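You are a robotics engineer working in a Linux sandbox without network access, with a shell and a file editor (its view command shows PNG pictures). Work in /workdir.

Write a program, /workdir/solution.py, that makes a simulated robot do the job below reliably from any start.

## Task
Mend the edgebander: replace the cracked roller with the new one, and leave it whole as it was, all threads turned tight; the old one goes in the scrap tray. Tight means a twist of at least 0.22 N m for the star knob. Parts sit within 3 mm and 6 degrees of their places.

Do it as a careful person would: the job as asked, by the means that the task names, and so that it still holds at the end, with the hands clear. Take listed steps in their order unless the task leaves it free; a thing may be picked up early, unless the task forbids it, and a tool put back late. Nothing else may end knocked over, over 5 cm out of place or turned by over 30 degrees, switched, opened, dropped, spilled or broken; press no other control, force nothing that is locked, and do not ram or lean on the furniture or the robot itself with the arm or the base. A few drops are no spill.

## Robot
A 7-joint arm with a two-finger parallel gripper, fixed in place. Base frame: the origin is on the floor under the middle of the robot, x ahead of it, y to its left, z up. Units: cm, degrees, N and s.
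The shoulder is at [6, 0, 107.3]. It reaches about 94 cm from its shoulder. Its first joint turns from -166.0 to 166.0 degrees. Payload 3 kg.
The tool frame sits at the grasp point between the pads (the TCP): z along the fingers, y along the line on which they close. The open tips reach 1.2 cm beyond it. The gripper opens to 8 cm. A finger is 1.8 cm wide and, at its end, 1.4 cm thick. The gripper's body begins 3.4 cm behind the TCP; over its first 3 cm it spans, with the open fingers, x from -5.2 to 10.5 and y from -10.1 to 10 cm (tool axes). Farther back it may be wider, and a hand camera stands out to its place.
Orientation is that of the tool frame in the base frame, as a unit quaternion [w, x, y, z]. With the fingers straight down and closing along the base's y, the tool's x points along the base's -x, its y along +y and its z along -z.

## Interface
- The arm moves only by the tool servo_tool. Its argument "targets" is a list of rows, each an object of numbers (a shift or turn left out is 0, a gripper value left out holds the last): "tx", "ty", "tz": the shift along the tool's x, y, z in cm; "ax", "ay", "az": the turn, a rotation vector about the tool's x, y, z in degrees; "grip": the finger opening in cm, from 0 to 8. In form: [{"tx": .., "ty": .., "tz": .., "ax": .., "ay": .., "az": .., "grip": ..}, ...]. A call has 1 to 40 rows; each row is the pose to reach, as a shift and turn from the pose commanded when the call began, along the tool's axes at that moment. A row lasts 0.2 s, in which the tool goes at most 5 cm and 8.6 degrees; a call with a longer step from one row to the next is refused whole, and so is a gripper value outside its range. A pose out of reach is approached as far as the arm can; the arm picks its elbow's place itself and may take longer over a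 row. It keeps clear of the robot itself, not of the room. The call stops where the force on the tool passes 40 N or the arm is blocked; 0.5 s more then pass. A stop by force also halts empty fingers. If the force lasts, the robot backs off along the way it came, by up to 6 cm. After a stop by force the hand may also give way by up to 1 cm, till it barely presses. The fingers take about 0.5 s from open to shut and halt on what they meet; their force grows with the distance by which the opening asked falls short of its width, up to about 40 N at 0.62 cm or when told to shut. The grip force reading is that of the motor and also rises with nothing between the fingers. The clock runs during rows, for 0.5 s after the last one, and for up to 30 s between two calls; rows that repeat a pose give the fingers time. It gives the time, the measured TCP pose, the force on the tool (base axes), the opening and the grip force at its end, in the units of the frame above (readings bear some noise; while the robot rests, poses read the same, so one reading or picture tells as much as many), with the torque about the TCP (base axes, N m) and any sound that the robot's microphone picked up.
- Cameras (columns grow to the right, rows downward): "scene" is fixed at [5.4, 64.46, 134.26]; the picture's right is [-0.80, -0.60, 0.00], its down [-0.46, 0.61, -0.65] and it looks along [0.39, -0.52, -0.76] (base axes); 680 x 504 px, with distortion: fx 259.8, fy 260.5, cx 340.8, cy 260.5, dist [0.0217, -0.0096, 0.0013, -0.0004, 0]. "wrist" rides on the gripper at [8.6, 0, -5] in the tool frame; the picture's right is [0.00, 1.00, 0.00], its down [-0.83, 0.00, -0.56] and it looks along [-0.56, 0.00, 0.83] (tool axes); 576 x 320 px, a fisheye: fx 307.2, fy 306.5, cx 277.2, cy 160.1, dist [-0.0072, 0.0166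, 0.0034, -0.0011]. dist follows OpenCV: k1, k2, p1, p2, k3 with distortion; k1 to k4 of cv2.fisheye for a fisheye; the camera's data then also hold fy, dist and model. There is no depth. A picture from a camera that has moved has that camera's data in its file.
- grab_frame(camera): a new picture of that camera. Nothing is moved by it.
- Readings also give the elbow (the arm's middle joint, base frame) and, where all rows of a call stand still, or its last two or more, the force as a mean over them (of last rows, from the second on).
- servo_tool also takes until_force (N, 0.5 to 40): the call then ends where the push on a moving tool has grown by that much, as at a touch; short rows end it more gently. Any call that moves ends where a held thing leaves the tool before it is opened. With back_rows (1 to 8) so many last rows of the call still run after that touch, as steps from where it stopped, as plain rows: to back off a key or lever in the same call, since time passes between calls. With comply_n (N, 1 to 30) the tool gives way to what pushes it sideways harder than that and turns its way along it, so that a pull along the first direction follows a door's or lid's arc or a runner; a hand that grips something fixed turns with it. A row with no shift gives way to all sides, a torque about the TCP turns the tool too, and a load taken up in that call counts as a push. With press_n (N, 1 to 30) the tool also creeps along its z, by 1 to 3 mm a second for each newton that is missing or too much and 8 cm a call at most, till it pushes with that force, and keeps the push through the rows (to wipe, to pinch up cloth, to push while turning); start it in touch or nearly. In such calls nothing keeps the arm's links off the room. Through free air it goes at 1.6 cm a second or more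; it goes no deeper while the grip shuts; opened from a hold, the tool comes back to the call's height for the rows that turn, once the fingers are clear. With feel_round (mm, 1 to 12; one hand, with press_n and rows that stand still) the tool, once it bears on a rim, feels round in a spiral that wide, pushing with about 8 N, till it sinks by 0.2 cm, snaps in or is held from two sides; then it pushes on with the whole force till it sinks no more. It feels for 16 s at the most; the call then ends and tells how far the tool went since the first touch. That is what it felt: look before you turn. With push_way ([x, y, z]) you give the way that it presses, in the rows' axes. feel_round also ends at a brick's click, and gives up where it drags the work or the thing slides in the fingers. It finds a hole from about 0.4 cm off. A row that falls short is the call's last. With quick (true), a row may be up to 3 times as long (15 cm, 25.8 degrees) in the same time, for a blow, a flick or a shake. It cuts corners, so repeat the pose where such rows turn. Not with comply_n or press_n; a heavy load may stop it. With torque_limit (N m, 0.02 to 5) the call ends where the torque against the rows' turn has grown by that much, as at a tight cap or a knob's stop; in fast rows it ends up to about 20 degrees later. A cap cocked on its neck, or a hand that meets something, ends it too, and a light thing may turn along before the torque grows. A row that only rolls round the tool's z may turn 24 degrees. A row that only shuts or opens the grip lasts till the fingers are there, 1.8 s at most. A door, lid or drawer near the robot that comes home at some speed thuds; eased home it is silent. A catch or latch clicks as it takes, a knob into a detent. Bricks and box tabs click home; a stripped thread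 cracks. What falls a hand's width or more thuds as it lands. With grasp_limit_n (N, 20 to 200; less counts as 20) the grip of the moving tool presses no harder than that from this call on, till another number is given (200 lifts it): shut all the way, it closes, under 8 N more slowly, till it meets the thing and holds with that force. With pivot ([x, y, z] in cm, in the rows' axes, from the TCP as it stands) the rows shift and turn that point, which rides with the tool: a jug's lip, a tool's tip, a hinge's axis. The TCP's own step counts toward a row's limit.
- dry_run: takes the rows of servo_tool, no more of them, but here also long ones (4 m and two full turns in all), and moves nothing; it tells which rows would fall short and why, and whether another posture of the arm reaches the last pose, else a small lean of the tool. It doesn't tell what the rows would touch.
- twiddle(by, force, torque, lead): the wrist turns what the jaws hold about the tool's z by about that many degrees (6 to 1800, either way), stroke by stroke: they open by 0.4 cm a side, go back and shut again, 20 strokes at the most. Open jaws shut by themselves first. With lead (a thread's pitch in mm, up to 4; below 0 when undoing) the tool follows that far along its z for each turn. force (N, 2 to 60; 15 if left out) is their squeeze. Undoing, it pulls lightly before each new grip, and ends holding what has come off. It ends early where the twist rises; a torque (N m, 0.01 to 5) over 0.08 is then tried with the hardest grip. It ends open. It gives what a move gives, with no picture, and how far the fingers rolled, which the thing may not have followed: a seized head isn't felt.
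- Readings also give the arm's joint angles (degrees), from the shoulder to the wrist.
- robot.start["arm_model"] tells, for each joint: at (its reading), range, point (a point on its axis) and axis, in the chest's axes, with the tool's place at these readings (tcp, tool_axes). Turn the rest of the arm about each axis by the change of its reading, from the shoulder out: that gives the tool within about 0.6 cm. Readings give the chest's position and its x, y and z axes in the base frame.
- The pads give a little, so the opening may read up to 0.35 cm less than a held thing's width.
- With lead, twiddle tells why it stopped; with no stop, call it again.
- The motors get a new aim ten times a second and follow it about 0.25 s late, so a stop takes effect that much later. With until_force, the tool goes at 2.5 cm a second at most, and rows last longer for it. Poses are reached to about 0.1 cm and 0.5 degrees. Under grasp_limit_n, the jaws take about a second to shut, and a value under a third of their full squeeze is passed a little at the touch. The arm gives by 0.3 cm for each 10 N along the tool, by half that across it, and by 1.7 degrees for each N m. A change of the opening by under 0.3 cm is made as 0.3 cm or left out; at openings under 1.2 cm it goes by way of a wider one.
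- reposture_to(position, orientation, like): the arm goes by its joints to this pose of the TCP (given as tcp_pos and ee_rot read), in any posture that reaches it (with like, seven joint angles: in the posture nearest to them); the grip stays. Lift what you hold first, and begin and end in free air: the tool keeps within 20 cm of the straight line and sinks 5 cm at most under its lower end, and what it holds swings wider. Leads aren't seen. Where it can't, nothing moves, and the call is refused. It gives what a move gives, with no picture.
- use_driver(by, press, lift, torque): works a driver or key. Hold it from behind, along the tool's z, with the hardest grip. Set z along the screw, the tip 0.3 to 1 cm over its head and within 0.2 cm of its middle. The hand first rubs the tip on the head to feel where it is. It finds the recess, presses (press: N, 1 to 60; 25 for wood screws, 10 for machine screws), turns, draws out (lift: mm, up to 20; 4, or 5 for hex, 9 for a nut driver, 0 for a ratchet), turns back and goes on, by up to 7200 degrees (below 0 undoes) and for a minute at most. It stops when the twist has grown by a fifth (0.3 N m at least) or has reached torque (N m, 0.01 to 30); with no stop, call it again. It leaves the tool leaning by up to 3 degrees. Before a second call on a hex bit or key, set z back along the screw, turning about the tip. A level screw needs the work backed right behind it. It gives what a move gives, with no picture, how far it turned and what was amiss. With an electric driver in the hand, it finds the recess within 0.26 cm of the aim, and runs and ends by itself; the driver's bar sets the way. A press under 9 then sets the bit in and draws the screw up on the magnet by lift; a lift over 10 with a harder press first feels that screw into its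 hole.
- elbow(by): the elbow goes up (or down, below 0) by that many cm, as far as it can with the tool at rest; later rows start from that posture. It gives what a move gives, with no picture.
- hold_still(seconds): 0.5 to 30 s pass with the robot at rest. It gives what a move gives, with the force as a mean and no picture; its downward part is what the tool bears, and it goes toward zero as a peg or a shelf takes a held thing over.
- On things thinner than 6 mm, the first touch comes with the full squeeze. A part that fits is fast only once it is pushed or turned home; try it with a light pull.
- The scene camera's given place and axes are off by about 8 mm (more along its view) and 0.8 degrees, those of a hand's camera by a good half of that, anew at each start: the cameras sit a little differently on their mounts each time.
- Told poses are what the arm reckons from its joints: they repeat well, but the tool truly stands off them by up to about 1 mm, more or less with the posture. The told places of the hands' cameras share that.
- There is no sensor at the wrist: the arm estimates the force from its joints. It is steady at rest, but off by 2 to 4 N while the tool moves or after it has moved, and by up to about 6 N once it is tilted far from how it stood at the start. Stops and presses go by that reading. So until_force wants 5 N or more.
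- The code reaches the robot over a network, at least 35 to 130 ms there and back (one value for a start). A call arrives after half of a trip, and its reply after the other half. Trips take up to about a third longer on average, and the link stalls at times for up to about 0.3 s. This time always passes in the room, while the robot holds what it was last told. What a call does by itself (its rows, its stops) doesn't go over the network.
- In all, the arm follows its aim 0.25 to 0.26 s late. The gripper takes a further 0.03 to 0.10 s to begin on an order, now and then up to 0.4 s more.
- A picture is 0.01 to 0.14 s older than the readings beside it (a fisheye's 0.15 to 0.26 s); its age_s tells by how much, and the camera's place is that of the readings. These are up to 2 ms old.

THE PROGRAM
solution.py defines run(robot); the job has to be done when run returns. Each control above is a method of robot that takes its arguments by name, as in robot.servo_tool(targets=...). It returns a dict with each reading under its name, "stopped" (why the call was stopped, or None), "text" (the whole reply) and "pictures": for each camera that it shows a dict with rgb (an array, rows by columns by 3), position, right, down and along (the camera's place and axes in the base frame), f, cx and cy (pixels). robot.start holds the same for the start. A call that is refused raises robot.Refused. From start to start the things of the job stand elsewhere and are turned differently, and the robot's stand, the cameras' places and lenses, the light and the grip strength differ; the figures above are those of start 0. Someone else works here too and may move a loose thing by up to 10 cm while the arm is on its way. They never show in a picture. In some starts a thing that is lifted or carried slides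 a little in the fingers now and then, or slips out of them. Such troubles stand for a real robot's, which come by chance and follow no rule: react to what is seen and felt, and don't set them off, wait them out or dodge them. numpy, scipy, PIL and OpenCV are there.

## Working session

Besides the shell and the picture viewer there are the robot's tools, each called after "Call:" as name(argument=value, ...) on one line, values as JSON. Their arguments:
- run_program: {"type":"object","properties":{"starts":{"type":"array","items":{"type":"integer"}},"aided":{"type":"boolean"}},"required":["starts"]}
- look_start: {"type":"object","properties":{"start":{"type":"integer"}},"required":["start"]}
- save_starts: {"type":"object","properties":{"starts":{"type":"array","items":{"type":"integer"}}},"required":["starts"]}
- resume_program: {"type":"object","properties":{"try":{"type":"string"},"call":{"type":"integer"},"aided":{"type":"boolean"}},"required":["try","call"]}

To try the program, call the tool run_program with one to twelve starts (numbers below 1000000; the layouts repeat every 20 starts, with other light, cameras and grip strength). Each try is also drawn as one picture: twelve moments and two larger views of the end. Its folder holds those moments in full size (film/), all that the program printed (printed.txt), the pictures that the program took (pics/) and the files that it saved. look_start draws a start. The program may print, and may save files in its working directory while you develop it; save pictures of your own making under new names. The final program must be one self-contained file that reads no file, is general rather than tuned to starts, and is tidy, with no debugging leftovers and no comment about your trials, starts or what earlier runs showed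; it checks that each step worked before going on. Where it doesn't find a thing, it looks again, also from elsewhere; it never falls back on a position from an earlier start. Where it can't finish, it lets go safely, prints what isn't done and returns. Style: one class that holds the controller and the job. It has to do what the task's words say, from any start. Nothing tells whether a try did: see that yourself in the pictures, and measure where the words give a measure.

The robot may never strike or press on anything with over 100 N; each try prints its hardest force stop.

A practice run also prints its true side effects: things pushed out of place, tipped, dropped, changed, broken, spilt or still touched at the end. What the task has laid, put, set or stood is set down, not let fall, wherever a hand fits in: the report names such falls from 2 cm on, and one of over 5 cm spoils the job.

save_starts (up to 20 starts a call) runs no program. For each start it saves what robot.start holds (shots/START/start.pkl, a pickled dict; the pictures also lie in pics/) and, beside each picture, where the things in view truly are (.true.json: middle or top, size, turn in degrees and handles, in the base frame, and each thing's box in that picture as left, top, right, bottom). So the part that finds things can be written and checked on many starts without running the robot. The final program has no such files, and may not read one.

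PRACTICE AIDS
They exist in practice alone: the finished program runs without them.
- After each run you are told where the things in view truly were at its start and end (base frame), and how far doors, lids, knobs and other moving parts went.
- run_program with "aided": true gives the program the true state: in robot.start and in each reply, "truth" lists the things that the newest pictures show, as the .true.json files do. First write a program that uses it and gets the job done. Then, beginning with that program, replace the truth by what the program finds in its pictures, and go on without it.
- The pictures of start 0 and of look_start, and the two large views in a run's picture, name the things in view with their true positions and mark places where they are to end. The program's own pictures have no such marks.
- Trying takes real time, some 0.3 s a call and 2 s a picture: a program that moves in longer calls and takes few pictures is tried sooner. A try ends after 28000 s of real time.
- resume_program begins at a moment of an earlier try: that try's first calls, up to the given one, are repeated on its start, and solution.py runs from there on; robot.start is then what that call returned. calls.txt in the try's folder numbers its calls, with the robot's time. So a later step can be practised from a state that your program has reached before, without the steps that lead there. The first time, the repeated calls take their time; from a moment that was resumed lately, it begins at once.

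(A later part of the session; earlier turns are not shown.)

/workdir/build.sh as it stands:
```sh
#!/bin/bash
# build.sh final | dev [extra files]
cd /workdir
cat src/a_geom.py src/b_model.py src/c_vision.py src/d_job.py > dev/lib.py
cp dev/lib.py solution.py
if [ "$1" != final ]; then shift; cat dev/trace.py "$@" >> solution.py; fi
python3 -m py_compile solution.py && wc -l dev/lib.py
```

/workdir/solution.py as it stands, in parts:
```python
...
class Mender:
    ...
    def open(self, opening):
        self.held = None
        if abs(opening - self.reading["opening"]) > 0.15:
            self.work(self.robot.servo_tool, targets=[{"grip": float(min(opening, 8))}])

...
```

```bash
cd /workdir && ./build.sh final && cp solution.py dev/final_v8.py && mkdir -p dev/src_v8 && cp src/*.py dev/src_v8/ && md5sum solution.py && wc solution.py && python -c "import ast;ast.parse(open('solution.py').read())" && sed -n 1,330p solution.py
```

```text
1254 dev/lib.py
5193a6c677ef6bca3640049974224917  solution.py
 1254  7666 63355 solution.py
"""Mend the edgebander: swap its cracked roller for the new one.

The star knob and the bridge bar come off and are parked, the cracked roller goes into
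the scrap tray, and new roller, bar and knob go on in the leaflet's order. Things are
found by fitting their outlines to the pictures. Units: cm, degrees, N and s.
"""
from contextlib import suppress
from itertools import product
from types import SimpleNamespace

import cv2
import numpy as np
from scipy.optimize import least_squares
from scipy.spatial.transform import Rotation

UP = np.array([0.0, 0.0, 1.0])


# ---------------------------------------------------------------- poses and shapes

def pose(position=(0, 0, 0), turn=(0, 0, 0)):
    """A 4x4 pose from a position and a rotation vector."""
    matrix = np.eye(4)
    matrix[:3, :3] = Rotation.from_rotvec(np.asarray(turn, float), degrees=True).as_matrix()
    matrix[:3, 3] = position
    return matrix


def level(x=0.0, y=0.0, z=0.0, yaw=0.0):
    return pose((x, y, z), (0, 0, yaw))


def pitched(angle):
    return pose(turn=(0, angle, 0))


def raised(place, height):
    return pose(height * UP) @ place


def spun(place, yaw):
    """A pose turned about the plumb line through its origin."""
    return level(*place[:3, 3], yaw) @ pose(-place[:3, 3]) @ place


def plumbed(place):
    """A pose that leans a little, turned till its z is plumb."""
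    turn = np.degrees(np.cross(place[:3, 2] * np.sign(place[2, 2]), UP))
    return pose(place[:3, 3], turn) @ pose(-place[:3, 3]) @ place


def inverse(matrix):
    return np.linalg.inv(matrix)


def carry(matrix, points):
    return np.asarray(points, float) @ matrix[:3, :3].T + matrix[:3, 3]


def turn_of(matrix):
    return Rotation.from_matrix(matrix[:3, :3]).as_rotvec(degrees=True)


def yaw_of(matrix):
    return float(np.degrees(np.arctan2(matrix[1, 0], matrix[0, 0])))


def tilt_of(matrix):
    return float(np.degrees(np.arccos(np.clip(matrix[2, 2], -1, 1))))


def azimuth_of(matrix):
    return float(np.degrees(np.arctan2(matrix[1, 3], matrix[0, 3])))


def apart(first, second):
    return float(np.linalg.norm(first[:3, 3] - second[:3, 3]))


def as_rows(steps):
    return [dict(zip(("tx", "ty", "tz", "ax", "ay", "az"), map(float, step))) for step in steps]


def wrap(angle, period=360.0):
    return (angle + period / 2) % period - period / 2


def unit(vectors):
    return vectors / (np.linalg.norm(vectors, axis=-1, keepdims=True) + 1e-9)


def box(xs, ys, zs, radius=0.0):
    """An upright box with corners of that radius, as points and outward normals along its rim."""
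    centre, half = np.mean([xs, ys], axis=1), np.ptp([xs, ys], axis=1) / 2 - radius
    corners = centre + half * np.array([(1, -1), (1, 1), (-1, 1), (-1, -1)])
    core, angles = [], []
    for side, (start, end) in enumerate(zip(corners, np.roll(corners, -1, axis=0))):
        count = int(np.clip(np.linalg.norm(end - start) / 0.15, 2, 60))
        bend = np.arange(1, 8) / 8 if radius else []
        core += [*np.linspace(start, end, count), *[end] * len(bend)]
        angles += [side] * count + [side + share for share in bend]
    normals = np.column_stack([function(np.array(angles) * np.pi / 2) for function in (np.cos, np.sin)])
    return SimpleNamespace(rim=core + radius * normals, normals=normals, zs=zs,
                           centre=centre, half=half, radius=radius, lobe=0.0)


def cylinder(centre, radius, zs, lobe=0.0):
    """An upright cylinder; with `lobe`, a six-lobed star whose valleys are that deep."""
    angles = np.linspace(0, 2 * np.pi, 72, endpoint=False)
    radii = radius - lobe * (1 - np.cos(6 * angles)) / 2
    rim = np.column_stack([np.cos(angles), np.sin(angles)]) * radii[:, None] + centre
    normals = unit(np.roll(rim, -1, axis=0) - np.roll(rim, 1, axis=0))[:, ::-1] * (1, -1)
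    return SimpleNamespace(rim=rim, normals=normals, zs=zs,
                           centre=np.array(centre, float), half=np.zeros(2), radius=radius, lobe=lobe)


def distance_to(solids, points):
    """Signed distance of points to the nearest of the (pose, shapes) solids."""
    nearest = np.full(np.shape(points)[:-1], np.inf)
    for place, shapes in solids:
        local = carry(inverse(place), points)
        for shape in shapes:
            flat = np.abs(local[..., :2] - shape.centre) - shape.half
            side = np.linalg.norm(np.maximum(flat, 0), axis=-1) + np.minimum(flat.max(axis=-1), 0) - shape.radius
            if shape.lobe:
                side += shape.lobe * (1 - np.cos(6 * np.arctan2(flat[..., 1], flat[..., 0]))) / 2
            height = np.maximum(shape.zs[0] - local[..., 2], local[..., 2] - shape.zs[1])
            gap = np.hypot(np.maximum(side, 0), np.maximum(height, 0)) + np.minimum(np.maximum(side, height), 0)
            nearest = np.minimum(nearest, gap)
    return nearest


def rim_points(shapes):
    return np.vstack([np.column_stack([shape.rim[::2], np.full(len(shape.rim[::2]), z)])
                      for shape in shapes for z in shape.zs])


def clearance(place, shapes, solids):
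    """The least gap between placed shapes and the solids; below 0 where they overlap."""
    theirs = np.vstack([carry(where, rim_points(parts)) for where, parts in solids])
    return min(distance_to(solids, carry(place, rim_points(shapes))).min(),
               distance_to([(place, shapes)], theirs).min())


def silhouette(shapes, eye):
    """Points on the joint outline of shapes as seen from `eye`, with tangents and outward directions."""
    pieces = []
    for shape in shapes:
        count = len(shape.rim)
        normals = np.column_stack([shape.normals, np.zeros(count)])
        facing = np.sum(shape.normals * (eye[:2] - shape.rim), axis=1) > 0
        for z, sign in zip(shape.zs, (-1, 1)):
            keep = facing != (sign * (eye[2] - z) > 0)
            points = np.column_stack([shape.rim, np.full(count, z)])
            pieces.append((points[keep], np.cross(UP, normals[keep]), normals[keep] + sign * UP))
        heights = np.arange(shape.zs[0] + 0.1, shape.zs[1] - 0.05, 0.15)
        for index in np.flatnonzero(facing != np.roll(facing, -1)):
            pair = [index, (index + 1) % count]
            points = np.append(shape.rim[pair].mean(axis=0), 0) + heights[:, None] * UP
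            pieces.append((points, 0 * points + UP, 0 * points + normals[pair].mean(axis=0)))
    points, tangents, outward = (np.concatenate(column) for column in zip(*pieces))
    rays = points[:, None] + unit(eye - points)[:, None] * np.arange(-3, 3, 0.08)[:, None]
    free = distance_to([(np.eye(4), shapes)], rays).min(axis=1) > -0.012
    return points[free], tangents[free], outward[free]


# ---------------------------------------------------------------- the things of the job

# The machine's frame: origin on the plate's top at the spindle, x towards the rear post.
USUAL_BENCH_HEIGHT = 74.0
BENCH_Z = -2.4
STUD_TOP = 6.8
THREAD_PITCH_MM = 1.25
TIGHT_NM = 0.45     # twice the least that counts as tight
UNDOING_NM = 1.0
BENCH = box((-60, 60), (-100, 100), (BENCH_Z - 9, BENCH_Z))
NEXT_JOB = box((-12, 24), (-40, -18.7), (BENCH_Z, 1.0))     # other people's parts stand here
BASE = box((-8.6, 8.4), (-12.0, 18.0), (BENCH_Z, -0.02))
PLATE = box((-8.3, 8.1), (-11.7, 17.7), (-0.01, 0.0))
COIL = [cylinder((5.5, 12.3), 4.4, (0.5, 2.9)), cylinder((5.5, 12.3), 5.1, (0.0, 0.5))]
FITTINGS = COIL + [
    cylinder((5.5, 12.3), 0.7, (0.0, 3.6)),                                                 # coil's axle
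    box((-1.3, 1.1), (-14.2, 20.2), (BENCH_Z, -1.4)),                                       # lugs
    box((-2.0, -1.6), (5.0, 18.0), (0.0, 2.6)), box((-2.0, 0.3), (5.0, 18.0), (0.0, 0.6)),  # fences
    box((-2.0, -1.6), (-12.0, -5.0), (0.0, 2.6)), box((-2.0, 0.3), (-12.0, -5.0), (0.0, 0.6)),
    cylinder((5.0, 0.0), 0.9, (0.0, 4.7)), cylinder((5.0, 0.0), 0.4, (4.7, 6.2)),           # rear post
    cylinder((0.0, 0.0), 0.6, (0.0, 4.7)), cylinder((0.0, 0.0), 0.4, (4.7, STUD_TOP)),      # spindle
]
PERCH = box((-2.5, 10.0), (5.0, 18.0), (2.6, 9.0))      # what falls here may stay up on the coil and the fence
TRAY_FLOOR = -1.0
TRAY_INSIDE = (6.1, 4.6)
TRAY_WALLS = [box((-6.5, 6.5), (-5.0, 5.0), (-1.4, TRAY_FLOOR)),
              box((-6.5, -6.1), (-5.0, 5.0), (-1.4, 1.4)), box((6.1, 6.5), (-5.0, 5.0), (-1.4, 1.4)),
              box((-6.5, 6.5), (-5.0, -4.6), (-1.4, 1.4)), box((-6.5, 6.5), (4.6, 5.0), (-1.4, 1.4))]

# Per thing: `rests` are its ways of lying (turn from upright, height of its middle, period of
# its yaw), `period` is its symmetry about its own z, `half` half its height, `grip` the TCP's
# height over its middle, `width` what the jaws close on and `seat` its place on the machine.
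NEW, OLD, BAR, KNOB, TRAY = "new roller", "cracked roller", "bridge bar", "star knob", "scrap tray"
ROLLER = dict(shapes=[cylinder((0, 0), 2.1, (-1.87, 1.87)), cylinder((0, 0), 1.87, (-2.1, 2.1))],
              rests=[((0, 0, 0), 2.1, 0), ((0, 90, 0), 2.1, 180)], period=0, half=2.1,
              grip=1.45, width=4.2, seat=level(0, 0, 2.5))
THINGS = {
    NEW: SimpleNamespace(colour="orange", **ROLLER),
    OLD: SimpleNamespace(colour="brown", **ROLLER),
    BAR: SimpleNamespace(
        colour="yellow", shapes=[box((-4.1, 4.1), (-1.6, 1.6), (-0.5, 0.5))],
        rests=[((0, 0, 0), 0.5, 180), ((40, 0, 0), 1.4, 360), ((90, 0, 0), 1.6, 180), ((0, 72, 0), 4.05, 360)],
        period=180, half=0.5, grip=0.9, width=3.2, seat=level(2.5, 0, 5.2)),
    KNOB: SimpleNamespace(
        colour="black", shapes=[cylinder((0, 0), 1.8, (-0.26, 0.95), lobe=0.34), cylinder((0, 0), 1.0, (-1.15, -0.26))],
        rests=[((0, 0, 0), 1.15, 60), ((0, 180, 0), 1.15, 60), ((0, 90, 0), 1.56, 360), ((0, 58, 0), 1.46, 360)],
        period=60, half=1.15, grip=0.85, width=3.4, seat=level(0, 0, 6.85)),
    TRAY: SimpleNamespace(
        colour="red", shapes=[box((-6.5, 6.5), (-5.0, 5.0), (-1.4, 1.4), radius=1.0)],
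        rests=[((0, 0, 0), 1.4, 180)], period=180, half=1.4),
}

TIP = 1.2
DOWN = pose(turn=(0, 180, 0))
PALM = [box((-3.4, 3.4), (-10.3, 10.3), (-12.0, -3.3)), box((-5.2, -3.4), (-4.0, 4.0), (-12.0, -3.3)),
        box((3.4, 10.7), (-2.5, 2.5), (-9.0, -3.2))]

ATTEMPTS = 12
ANY_WAY = [1, 1, 1, 15, 15, 15]     # how far a thing that may be leaning is free to shift and turn in a fit
OVERHEAD = 11.0     # the TCP's height over the plate at which the empty hand passes over all parts
FREE_UP_TO = np.array([11.0, 43.0])                 # beyond this x and y stand the leaflet and the wall
WORKPLACE = box((-25, 23), (-16.5, 54), (-9, 9))    # what lies outside belongs to other jobs

# Places of the hand (x, y, z, yaw) in the machine's frame, and free places on its plate.
SURVEY_POSES = [(0, 0, 20, 0), (-1, 6, 13, 0), (0, 0, 13, 75), (-1, -6, 13, 0), (0, 0, 13, -75), (0, 0, 12, 0)]
LOOKOUTS = [(-10, 22, 24, 0), (-10, -4, 24, 0), (-6, 38, 24, 0), (2, 12, 24, 60), (2, 6, 24, -60), (-20, 10, 26, 0)]
PARKING = [(-6.2, y) for y in (-9.5, -7, -4, 0, 4, 8, 12, 15)]


def fingers(opening):
    """The two fingers in the tool's frame."""
    inner = opening / 2
    return [box((-half, half), sorted((side * inner, side * (inner + thick))), zs)
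            for side in (-1, 1)
            for half, thick, zs in ((0.9, 1.45, (-0.3, TIP)), (1.05, 2.0, (-1.6, -0.3)), (1.1, 2.7, (-3.4, -1.6)))]


def heading_of(tool):
    """The way that the hand camera faces, from the line on which the jaws close."""
    return float(np.degrees(np.arctan2(-tool[0, 1], tool[1, 1])))


def lean_of(name, place):
    """How far a thing is from upright; all but the knob are the same either way up."""
    return tilt_of(place) if name == KNOB else abs(wrap(tilt_of(place), 180))


def axial(hold):
    """Whether the jaws close along the bore of a part that has this pose in the tool's frame."""
    return abs(hold[1, 2]) > 0.9


def width_in(name, hold):
    """How wide a thing with this pose in the tool's frame is between the jaws."""
    if name == BAR:
        return np.abs(hold[1, 1:3]) @ (THINGS[BAR].width, 2 * THINGS[BAR].half)
    return 2 * THINGS[name].half if axial(hold) else THINGS[name].width


def on_a_slant(name, place):
    """Whether this is the bar, leaning on something with one long edge up."""
    return name == BAR and 0.5 < abs(place[2, 1]) < 0.99


def on_end(name, place):
    """Whether this is the bar, propped up with one end high."""
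    return name == BAR and abs(place[2, 0]) > 0.6


def righted(place):
    """The leaning bar as it stands once the jaws have pinched its upper edge."""
    return place @ pose(turn=(np.degrees(np.arctan(place[2, 2] / place[2, 1])), 0, 0))


def pinches(place):
    """Shifts of the grasp for a bar on its edge that hook the leaning bar's upper edge: deeply, or just so."""
    upwards, thing = place[:3, 1] * np.sign(place[2, 1]), THINGS[BAR]
    sag = thing.width / 2 * (1 - upwards[2]) + thing.half * abs(place[2, 2])
    return [-sag * UP, (0.5 - sag) * UP + upwards * (1, 1, 0)]


def entry_of(name):
    """How far above its seat a part is when its underside is level with the stud's top."""
    return STUD_TOP + THINGS[name].half - THINGS[name].seat[2, 3]


# ---------------------------------------------------------------- pictures

def ramp(values, zero, one):
    return np.clip((values - zero) / (one - zero), 0, 1)


def make_view(picture):
    """A picture with its camera's pose and maps of how well each pixel fits each colour."""
    rgb = cv2.GaussianBlur(picture["rgb"].astype(np.float32), (0, 0), 0.6)
    logs = np.log(rgb + 2)
    warm, gold = logs[..., 0] - logs[..., 1], logs[..., 1] - logs[..., 2]
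    pale = (np.abs(warm - 0.15) < 0.22) & (np.abs(gold - 0.12) < 0.2) & (rgb.min(axis=2) > 35) & (rgb.max(axis=2) < 250)
    if pale.sum() < 100:
        pale = np.ones_like(pale)
    warm, gold = warm - np.median(warm[pale]), gold - np.median(gold[pale])
    light = rgb[..., 1] / np.median(rgb[..., 1][pale])
    grey = ramp(np.hypot(warm, gold), 0.3, 0.17)
    colours = {
        "yellow": ramp(gold - 1.5 * np.maximum(warm, 0.15), 0.15, 0.45) * ramp(warm, -0.1, 0.05),
        "orange": ramp(warm, 0.33, 0.47) * ramp(gold, 0.35, 0.6),
        "red": ramp(warm, 0.35, 0.6) * ramp(gold - 0.3 * warm, 0.25, 0.1),
        "brown": (ramp(warm + gold, 0.15, 0.35) * ramp(warm - gold, 0.35, 0.15)
                  * ramp(warm, 0.55, 0.45) * ramp(gold, 1.1, 0.9)),
        "black": ramp(np.hypot(warm, gold), 0.45, 0.3) * ramp(light, 0.85, 0.25),
        "grey": grey * ramp(light, 0.45, 0.65),
    }
    camera = np.eye(4)
    camera[:3, :3] = Rotation.from_matrix(np.column_stack([picture[k] for k in ("right", "down", "along")])).as_matrix()
    camera[:3, 3] = picture["position"]
    return SimpleNamespace(rgb=rgb, light=light, colours=colours, camera=camera, hand=[], coil=0 * light,
                           fisheye=picture["model"] == "fisheye", dist=np.asarray(picture["dist"], float),
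                           focal=np.array([picture["f"], picture["fy"]]),
                           centre=np.array([picture["cx"], picture["cy"]]))


def to_pixels(view, points):
    """Pixels of points given in the camera's frame; points behind it land far outside."""
    k = view.dist
```

```bash
cd /workdir && sed -n 330,720p solution.py
```

```text
    k = view.dist
    flat = points[..., :2] / np.maximum(points[..., 2:], 1e-3)
    r = np.linalg.norm(flat, axis=-1, keepdims=True) + 1e-9
    if view.fisheye:
        angle = np.arctan(r)
        flat = flat / r * angle * np.polyval([*k[3::-1], 1], angle ** 2)
    else:
        x, y, r2 = flat[..., :1], flat[..., 1:], np.minimum(r * r, 3.5)
        flat = flat * np.polyval([k[4], k[1], k[0], 1], r2) + np.concatenate(
            [2 * k[2] * x * y + k[3] * (r2 + 2 * x * x), k[2] * (r2 + 2 * y * y) + 2 * k[3] * x * y], axis=-1)
    return flat * view.focal + view.centre


def project(view, points):
    return to_pixels(view, carry(inverse(view.camera), points))


def on_plane(view, pixels, z):
    """Where the rays through these pixels meet the level plane at height z."""
    matrix = np.array([[view.focal[0], 0, view.centre[0]], [0, view.focal[1], view.centre[1]], [0, 0, 1]])
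    undistort = cv2.fisheye.undistortPoints if view.fisheye else cv2.undistortPoints
    flat = undistort(np.asarray(pixels, float).reshape(-1, 1, 2), matrix, view.dist).reshape(-1, 2)
    rays = np.column_stack([flat, np.ones(len(flat))]) @ view.camera[:3, :3].T
    return view.camera[:3, 3] + rays * (z - view.camera[2, 3]) / np.minimum(rays[:, 2:], -1e-3)


def in_picture(view, pixels, margin=0.0):
    size = np.array(view.light.shape[::-1])
    return np.all((pixels >= margin) & (pixels <= size - 1 - margin), axis=-1)


def sample(image, pixels):
    """Bilinear samples of an image at an array of pixels."""
    limit = np.array(image.shape[1::-1]) - 1.001
    pixels = np.clip(pixels, 0, limit)
    x, y = pixels[..., 0].astype(int), pixels[..., 1].astype(int)
    a, b = pixels[..., 0] - x, pixels[..., 1] - y
    if image.ndim == 3:
        a, b = a[..., None], b[..., None]
    return ((image[y, x] * (1 - a) + image[y, x + 1] * a) * (1 - b)
            + (image[y + 1, x] * (1 - a) + image[y + 1, x + 1] * a) * b)


def in_sight(view, points, solids, margin=0.1):
    """Which points lie in the picture with neither a solid nor a finger in front of them."""
    offsets = view.camera[:3, 3] - points
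    steps = np.arange(0.5, 14, 0.3)[:, None]
    clear = distance_to(solids, points[:, None] + unit(offsets)[:, None] * steps).min(axis=1, initial=9) > margin
    if view.hand:
        near = view.camera[:3, 3] - unit(offsets)[:, None] * np.arange(6, 14, 0.3)[:, None]
        clear &= distance_to(view.hand, near).min(axis=1, initial=9) > 0.15
    return clear & in_picture(view, project(view, points), 4)


def find_edges(view, place, shapes, colour, solids, reach):
    """Outline points of a placed shape and where the picture shows them, within `reach` pixels.

    Returns points in the shape's frame, edge pixels, edge normals and how many were sought.
    """
    local, tangents, outward = silhouette(shapes, carry(inverse(place), view.camera[:3, 3]))
    keep = in_sight(view, carry(place, local), solids)
    if colour == "brown":   # such an outline does not show against the brown coil
        keep &= sample(view.coil, project(view, carry(place, local))) < 0.5
    local, tangents, outward = local[keep], tangents[keep], outward[keep]
    pixels, along, out = (project(view, carry(place, local + step)) for step in (0, 0.01 * tangents, 0.01 * outward))
    normals = unit(along - pixels)[:, ::-1] * (1, -1)
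    normals *= np.sign(np.sum(normals * (out - pixels), axis=1, keepdims=True))
    offsets = np.arange(-reach, reach + 0.01, 0.5)

    def profile(image, shift):
        return sample(image, pixels[:, None] + normals[:, None] * (offsets + shift)[:, None])

    if colour == "bright":
        strength = np.maximum(profile(view.rgb, -1) - profile(view.rgb, 1), 0).mean(axis=2)
        brighter = profile(view.light, -4) > 1.08 * profile(view.light, 3)
        score = strength * profile(view.colours["grey"], -2.5) * brighter
    elif colour == "black":
        strength = np.maximum(profile(view.rgb, 1) - profile(view.rgb, -1), 0).max(axis=2)
        ratio = profile(view.rgb, -2.5).sum(axis=2) / (profile(view.rgb, 2.5).sum(axis=2) + 1)
        score = 4 * np.sqrt(strength) * ramp(ratio, 0.9, 0.55) * ramp(profile(view.colours[colour], -2.5), 0.1, 0.6)
    else:
        strength = np.linalg.norm(profile(view.rgb, -1) - profile(view.rgb, 1), axis=2)
        change = profile(view.colours[colour], -2.5) - profile(view.colours[colour], 2.5)
        score = np.sqrt(strength) * np.maximum(change - 0.3, 0) * 4
    peaks = (strength[:, 1:-1] >= strength[:, :-2]) & (strength[:, 1:-1] > strength[:, 2:])
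    score = score[:, 1:-1] * peaks * (1 - 0.5 * (offsets[1:-1] / reach) ** 2)
    best, rows = score.argmax(axis=1), np.arange(len(local))
    before, peak, after = (strength[rows, best + shift] for shift in range(3))
    found = offsets[best + 1] + 0.25 * (after - before) / np.maximum(2 * peak - before - after, 1e-6)
    edges = pixels + normals * found[:, None]
    good = (score[rows, best] > 2.5) & in_picture(view, edges, 2)
    return local[good], edges[good], normals[good], len(local)


def softened(misfits, scale):
    """Misfits whose squares sum to the Cauchy loss, so that stray edges weigh little."""
    return np.sign(misfits) * scale * np.sqrt(np.log1p((misfits / scale) ** 2))


def fit_outlines(views, place, outlines, freedom, reaches, axes=None, mount_freedom=np.zeros(6)):
    """Move a thing, and if allowed the camera on its mount, till its outlines match the views.

    `outlines` lists (pose in the thing, shape, colour, solids in the thing's frame that may
    hide it). `freedom` gives the expected error of its shift and turn along `axes`.
    Returns the pose, the mount's correction and the share of the outline that matches.
    """
    spread = np.concatenate([freedom, mount_freedom])
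    free = np.flatnonzero(spread)
    pivot = pose(place[:3, 3])
    if axes is not None:
        pivot[:3, :3] = axes[:3, :3]
    rest = inverse(pivot) @ place

    def unpack(values):
        full = np.zeros(12)
        full[free] = values * spread[free]
        return pivot @ pose(full[:3], full[3:6]) @ rest, pose(full[6:9], full[9:])

    def misfits(values):
        moved, mount = unpack(values)
        return np.concatenate([
            np.sum((to_pixels(view, carry(inverse(view.camera @ mount) @ moved, points)) - edges) * normals, axis=1)
            for view, points, edges, normals in matches])

    values, match = np.zeros(len(free)), 0.0
    for reach in reaches:
        moved, mount = unpack(values)
        matches, sought = [], 0
        for view in views:
            corrected = SimpleNamespace(**{**vars(view), "camera": view.camera @ mount})
            for offset, shapes, colour, solids in outlines:
                solids = [(moved @ where, parts) for where, parts in solids]
                points, edges, normals, count = find_edges(corrected, moved @ offset, shapes, colour, solids, reach)
                matches.append((view, carry(offset, points), edges, normals))
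                sought += count
        found = sum(len(points) for _, points, _, _ in matches)
        if found < 12:
            return moved, mount, 0.0
        scale, prior = max(0.4, reach / 6), 0.5 * np.sqrt(max(found / 30, 1))
        values = least_squares(lambda v: np.concatenate([softened(misfits(v), scale), prior * v]),
                               values, max_nfev=30).x
        match = np.sum(np.abs(misfits(values)) < 1.5) / max(sought, 50)
    return (*unpack(values), match)


def cover(view, solids):
    """The pixels that the solids cover."""
    mask = np.zeros(view.light.shape, np.uint8)
    for place, shapes in solids:
        for shape in shapes:
            pixels = np.clip(project(view, carry(place, rim_points([shape]))), -2000, 2000)
            cv2.fillConvexPoly(mask, cv2.convexHull(np.round(pixels * 4).astype(np.int32)), 1, shift=2)
    return mask > 0


def blobs(mask, least):
    """The connected patches of a mask as (patch, middle), largest first."""
    count, labels, stats, middles = cv2.connectedComponentsWithStats(mask.astype(np.uint8))
    order = sorted(range(1, count), key=lambda i: -stats[i, cv2.CC_STAT_AREA])
    return [(labels == i, middles[i]) for i in order[:25] if stats[i, cv2.CC_STAT_AREA] >= least]


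def spot_machine(view, plate_z):
    """The machine's rough pose, from the colours of bar, knob, coil and plate, and a score up to 1."""
    ring = np.array([(np.cos(a), np.sin(a), 0) for a in np.arange(8) * np.pi / 4])
    marks = [("yellow", [(x, y, 5.7) for x in (3.2, 4, 6) for y in (-1, 1)]),
             ("black", ring + (0, 0, 7.6)),
             ("brown", ring * 3 + (5.5, 12.3, 2.9))]
    inside = np.array([(-7, y, 0) for y in range(-10, 17, 4)] + [(x, -10, 0) for x in (-4, 3, 6.5)], float)
    outside = np.array([(-11, y, BENCH_Z) for y in range(-10, 17, 4)] + [(x, -15, BENCH_Z) for x in (-4, 3, 6.5)])
    best = (0.0, None)
    for _, middle in blobs(view.colours["yellow"] > 0.5, 5):
        seed = on_plane(view, middle, plate_z + 5.5)[0]
        if np.linalg.norm(seed[:2]) > 110:
            continue
        places = np.array([level(seed[0], seed[1], plate_z, yaw) @ level(-back, side)
                           for yaw in range(0, 360, 3) for back in (2.5, 3.3, 4.1, 4.9) for side in (-0.7, 0, 0.7)])

        def look_up(image, points):
            turned = np.einsum("nij,mj->nmi", places[:, :3, :3], np.array(points, float))
            pixels = project(view, turned + places[:, None, :3, 3])
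            return sample(image, pixels), in_picture(view, pixels)

        shares = [np.where(seen, value, 0.3).mean(axis=1)
                  for value, seen in (look_up(view.colours[colour], points) for colour, points in marks)]
        (plate, seen), (bench, also_seen) = look_up(view.light, inside), look_up(view.light, outside)
        contrast = ramp(plate / (bench + 0.01), 1.0, 1.2) * look_up(view.colours["grey"], inside)[0]
        shares.append(np.where(seen & also_seen, contrast, 0.3).mean(axis=1))
        scores = np.prod(shares, axis=0) ** 0.25
        if scores.max() > best[0]:
            best = (float(scores.max()), places[scores.argmax()])
    return best


def guesses(view, thing, supports, hidden):
    """Poses at which a thing would cover a patch of its colour, as (overlap, pose), best first.

    `supports` lists (height, test of a point) for the surfaces that it may lie on.
    """
    found = []
    for threshold in (0.3, 0.55, 0.8) if thing.colour == "black" else (0.5,):
        mask = ((view.colours[thing.colour] > threshold) & ~hidden).astype(np.uint8)
        for cleaning in (cv2.MORPH_CLOSE, cv2.MORPH_OPEN):
            mask = cv2.morphologyEx(mask, cleaning, np.ones((3, 3)))
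        for patch, middle in blobs(mask, 30):
            contours = cv2.findContours(patch.astype(np.uint8), cv2.RETR_EXTERNAL, cv2.CHAIN_APPROX_SIMPLE)[0]
            patch = cv2.fillConvexPoly(np.zeros_like(mask), cv2.convexHull(max(contours, key=len)), 1) > 0
            middle = np.argwhere(patch).mean(axis=0)[::-1]
            for floor, bears in supports:
                for turn, height, period in thing.rests:
                    centre = on_plane(view, middle, floor + height)[0]
                    if not bears(centre):
                        continue
                    tried = []
                    for yaw in np.arange(0, max(period, 1), 20 if period > 180 else 10):
                        place = level(*centre, yaw) @ pose(turn=turn)
                        covered = cover(view, [(place, thing.shapes)]) & ~hidden
                        if not 0.4 < patch.sum() / (covered.sum() + 1) < 1.8:
                            break
                        shift = centre - on_plane(view, np.argwhere(covered).mean(axis=0)[::-1], floor + height)[0]
                        place = pose(shift) @ place
                        covered = cover(view, [(place, thing.shapes)]) & ~hidden
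                        tried.append((np.sum(covered & patch) / np.sum(covered | patch), place))
                    if tried:
                        found.append(max(tried, key=lambda guess: guess[0]))
    return sorted(found, key=lambda guess: -guess[0])


# ---------------------------------------------------------------- the controller and the job

class Setback(Exception):
    """A step did not work out; it is begun afresh from what can be seen."""


class OutOfReach(Setback):
    """The arm went as far as it can and fell short."""


class Mender:
    """Moves the arm, keeps track of the things and does the job."""

    def __init__(self, robot):
        self.robot = robot
        self.reading = robot.start
        self.mount = np.eye(4)      # correction of the hand camera's told pose
        self.machine = None
        self.places = {}            # where the things were last seen
        self.held = None            # the name of the thing in the hand
        self.hold = None            # its pose in the tool's frame
        self.failed_grasps = []     # poses of the tool at which a grasp went wrong
        self.drags = []             # points towards which things have been drawn

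    # ------------------------------------------------------------ moving

    @property
    def tool(self):
        turn = Rotation.from_quat(np.roll(self.reading["ee_rot"], -1))
        return pose(self.reading["tcp_pos"], turn.as_rotvec(degrees=True))

    @property
    def held_place(self):
        return self.tool @ self.hold

    def work(self, control, **arguments):
        """Work one of the robot's controls and keep its readings; True if nothing stopped it."""
        self.reading = control(**arguments)
        if self.held and (self.reading["opening"] < 0.45 * width_in(self.held, self.hold)
                          or self.reading["finger_force"] < 2 or "left the tool" in (self.reading["stopped"] or "")):
            name, self.places[self.held] = self.held, self.held_place
            self.open(THINGS[name].width)   # the jaws may have closed on the spindle instead
            raise Setback(f"the {name} slipped out of the fingers")
        return not self.reading["stopped"]

    def rows(self, steps, **options):
        through = self.work(self.robot.servo_tool, targets=as_rows(steps), **options)
        if through and "out of reach" in self.reading["text"]:
            raise OutOfReach("the arm does not reach")
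        return through

    def reaches(self, goal):
        """Whether the arm gets to a pose; which way round the wrist turns is left to `travel`."""
        shift = inverse(self.tool) @ goal
        verdict = self.robot.dry_run(targets=as_rows([[*shift[:3, 3], *turn_of(shift)]]))["text"]
        return self.roll_at(goal)[1] > 15 and ("fall short" not in verdict or "joint 7" in verdict)

    def move(self, goal, speed, **options):
        """Take the tool straight to a pose, eased unless it feels its way; True if it got there."""
        shift = inverse(self.tool) @ goal
        way, turn = shift[:3, 3], turn_of(shift)
        count = int(min(max(np.linalg.norm(way) / speed, np.linalg.norm(turn) / 26) / 0.2 + 1, 39))
        shares = np.append(np.arange(1, count + 1) / count, 1)
        if "until_force" not in options:
            shares = shares ** 2 * (3 - 2 * shares)
        return self.rows(np.outer(shares, [*way, *turn]), **options)

    def go(self, goal, speed=14.0, **options):
        if not self.move(goal, speed, **options):
            raise Setback(f"the hand did not get through ({self.reading['stopped']})")

    def settle(self, goal):
        """Work off what is left between the tool and a pose that it has nearly reached."""
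        for _ in range(3):
            if apart(self.tool, goal) > 0.04 or np.linalg.norm(turn_of(inverse(self.tool) @ goal)) > 0.4:
                self.go(goal, 2.0)

    def feel(self, height, force=6.0, speed=0.75):
        """Creep up or down till something pushes back; True if it did."""
        return not self.move(raised(self.tool, height), speed, until_force=force)

    def open(self, opening):
        self.held = None
        if abs(opening - self.reading["opening"]) > 0.15:
            self.work(self.robot.servo_tool, targets=[{"grip": float(min(opening, 8))}])

    def shut(self, name):
        """Close the jaws on a thing, gently where they are to meet it."""
        width, before = width_in(name, inverse(self.tool) @ self.places[name]), self.reading["opening"]
        steps = np.arange(min(before - 0.35, width + 0.35), width - 0.8, -0.35)
        if not self.work(self.robot.servo_tool, targets=[{"grip": float(grip)} for grip in [*steps, 0]]):
            self.work(self.robot.servo_tool, targets=[{"grip": 0}])
        if on_a_slant(name, self.places[name]) and 0.6 < self.reading["opening"] < max(width - 0.65, 1.6):
            self.places[name] = righted(self.places[name])
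        elif abs(self.reading["opening"] - width) > 0.65:
            self.open(before)
            raise Setback(f"the fingers missed the {name}")

    def roll_at(self, tool):
        """Roughly what the last joint reads with the tool at a pose, and how far that is from its stops."""
        low, high = self.robot.start["arm_model"]["range"][-1]
        off_middle = wrap(azimuth_of(tool) - heading_of(tool) - (low + high) / 2)
        return (low + high) / 2 + off_middle, (high - low) / 2 - abs(off_middle)

    def solids(self, but=None):
        things = [(place, TRAY_WALLS if name == TRAY else THINGS[name].shapes)
                  for name, place in self.places.items() if name != but]
        return [(self.machine, [BENCH, NEXT_JOB, BASE, *FITTINGS]), *things]

    def room(self, tool, opening, but=None):
        return clearance(tool, PALM + fingers(opening), self.solids(but))

    def among_parts(self, tool):
        return self.machine is not None and tool[2, 3] < self.machine[2, 3] + OVERHEAD - 0.5

    def lifted_clear(self, tool):
        """A pose, raised as far as the hand and what it holds need to pass over everything."""
        if self.machine is None:
            return tool
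        if not self.held:
            tool = raised(tool, max(self.machine[2, 3] + OVERHEAD - tool[2, 3], 0))
        while self.room(tool, self.reading["opening"]) < 1.0 or (
                self.held and clearance(tool @ self.hold, THINGS[self.held].shapes, self.solids()) < 1.5):
            tool = raised(tool, 0.4)
        return tool

    def travel(self, goal, opening=None):
        """Go up, across and down to a pose, turning the wrist the way that it can go."""
        start, speed = self.tool, 7.0 if self.held else 14.0
        rough = azimuth_of(goal) - azimuth_of(start) - self.roll_at(goal)[0] + self.reading["joint angles"][-1]
        swing = rough + wrap(heading_of(goal) - heading_of(start) - rough)
        way, lean = goal[:3, 3] - start[:3, 3], turn_of(inverse(spun(start, swing)) @ goal)

        def on_route(share):
            tool = pose(share * way) @ spun(start, share * swing) @ pose(turn=share * lean)
            return raised(tool, height - tool[2, 3])

        height = max(start[2, 3], goal[2, 3])
        effort = np.linalg.norm(way[:2]) + (abs(swing) + np.linalg.norm(lean)) / 10
        for share in np.linspace(0, 1, int(effort / 1.5) + 2):
            height = self.lifted_clear(on_route(share))[2, 3]
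        if height > start[2, 3] + 0.15:
            self.go(on_route(0), speed / 2, **({"until_force": 15} if self.held or self.among_parts(start) else {}))
        if opening is not None:
            self.open(opening)
        beyond = self.machine is not None and np.any((inverse(self.machine) @ goal)[:2, 3] > FREE_UP_TO + 2)
        guard = {"until_force": 10} if beyond else {}
        if effort > 0.3:
            for share in np.linspace(0, 1, int(abs(swing) / (150 if np.linalg.norm(lean) < 5 else 45)) + 2)[1:]:
                self.go(on_route(share), speed, **guard)
        if goal[2, 3] < height - 0.15:
            self.go(goal, speed / 2, **({"until_force": 10} if self.among_parts(goal) else {}))

    # ------------------------------------------------------------ seeing

    def look(self, camera="wrist"):
        picture = self.robot.grab_frame(camera=camera)["pictures"][camera]
        view = make_view(picture)
        if camera == "wrist":
            view.hand = [(self.tool, fingers(self.reading["opening"]))]
            view.camera = view.camera @ self.mount
        if self.machine is not None:
            view.coil = cv2.dilate(cover(view, [(self.machine, COIL)]).astype(np.uint8), np.ones((5, 5)))
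```

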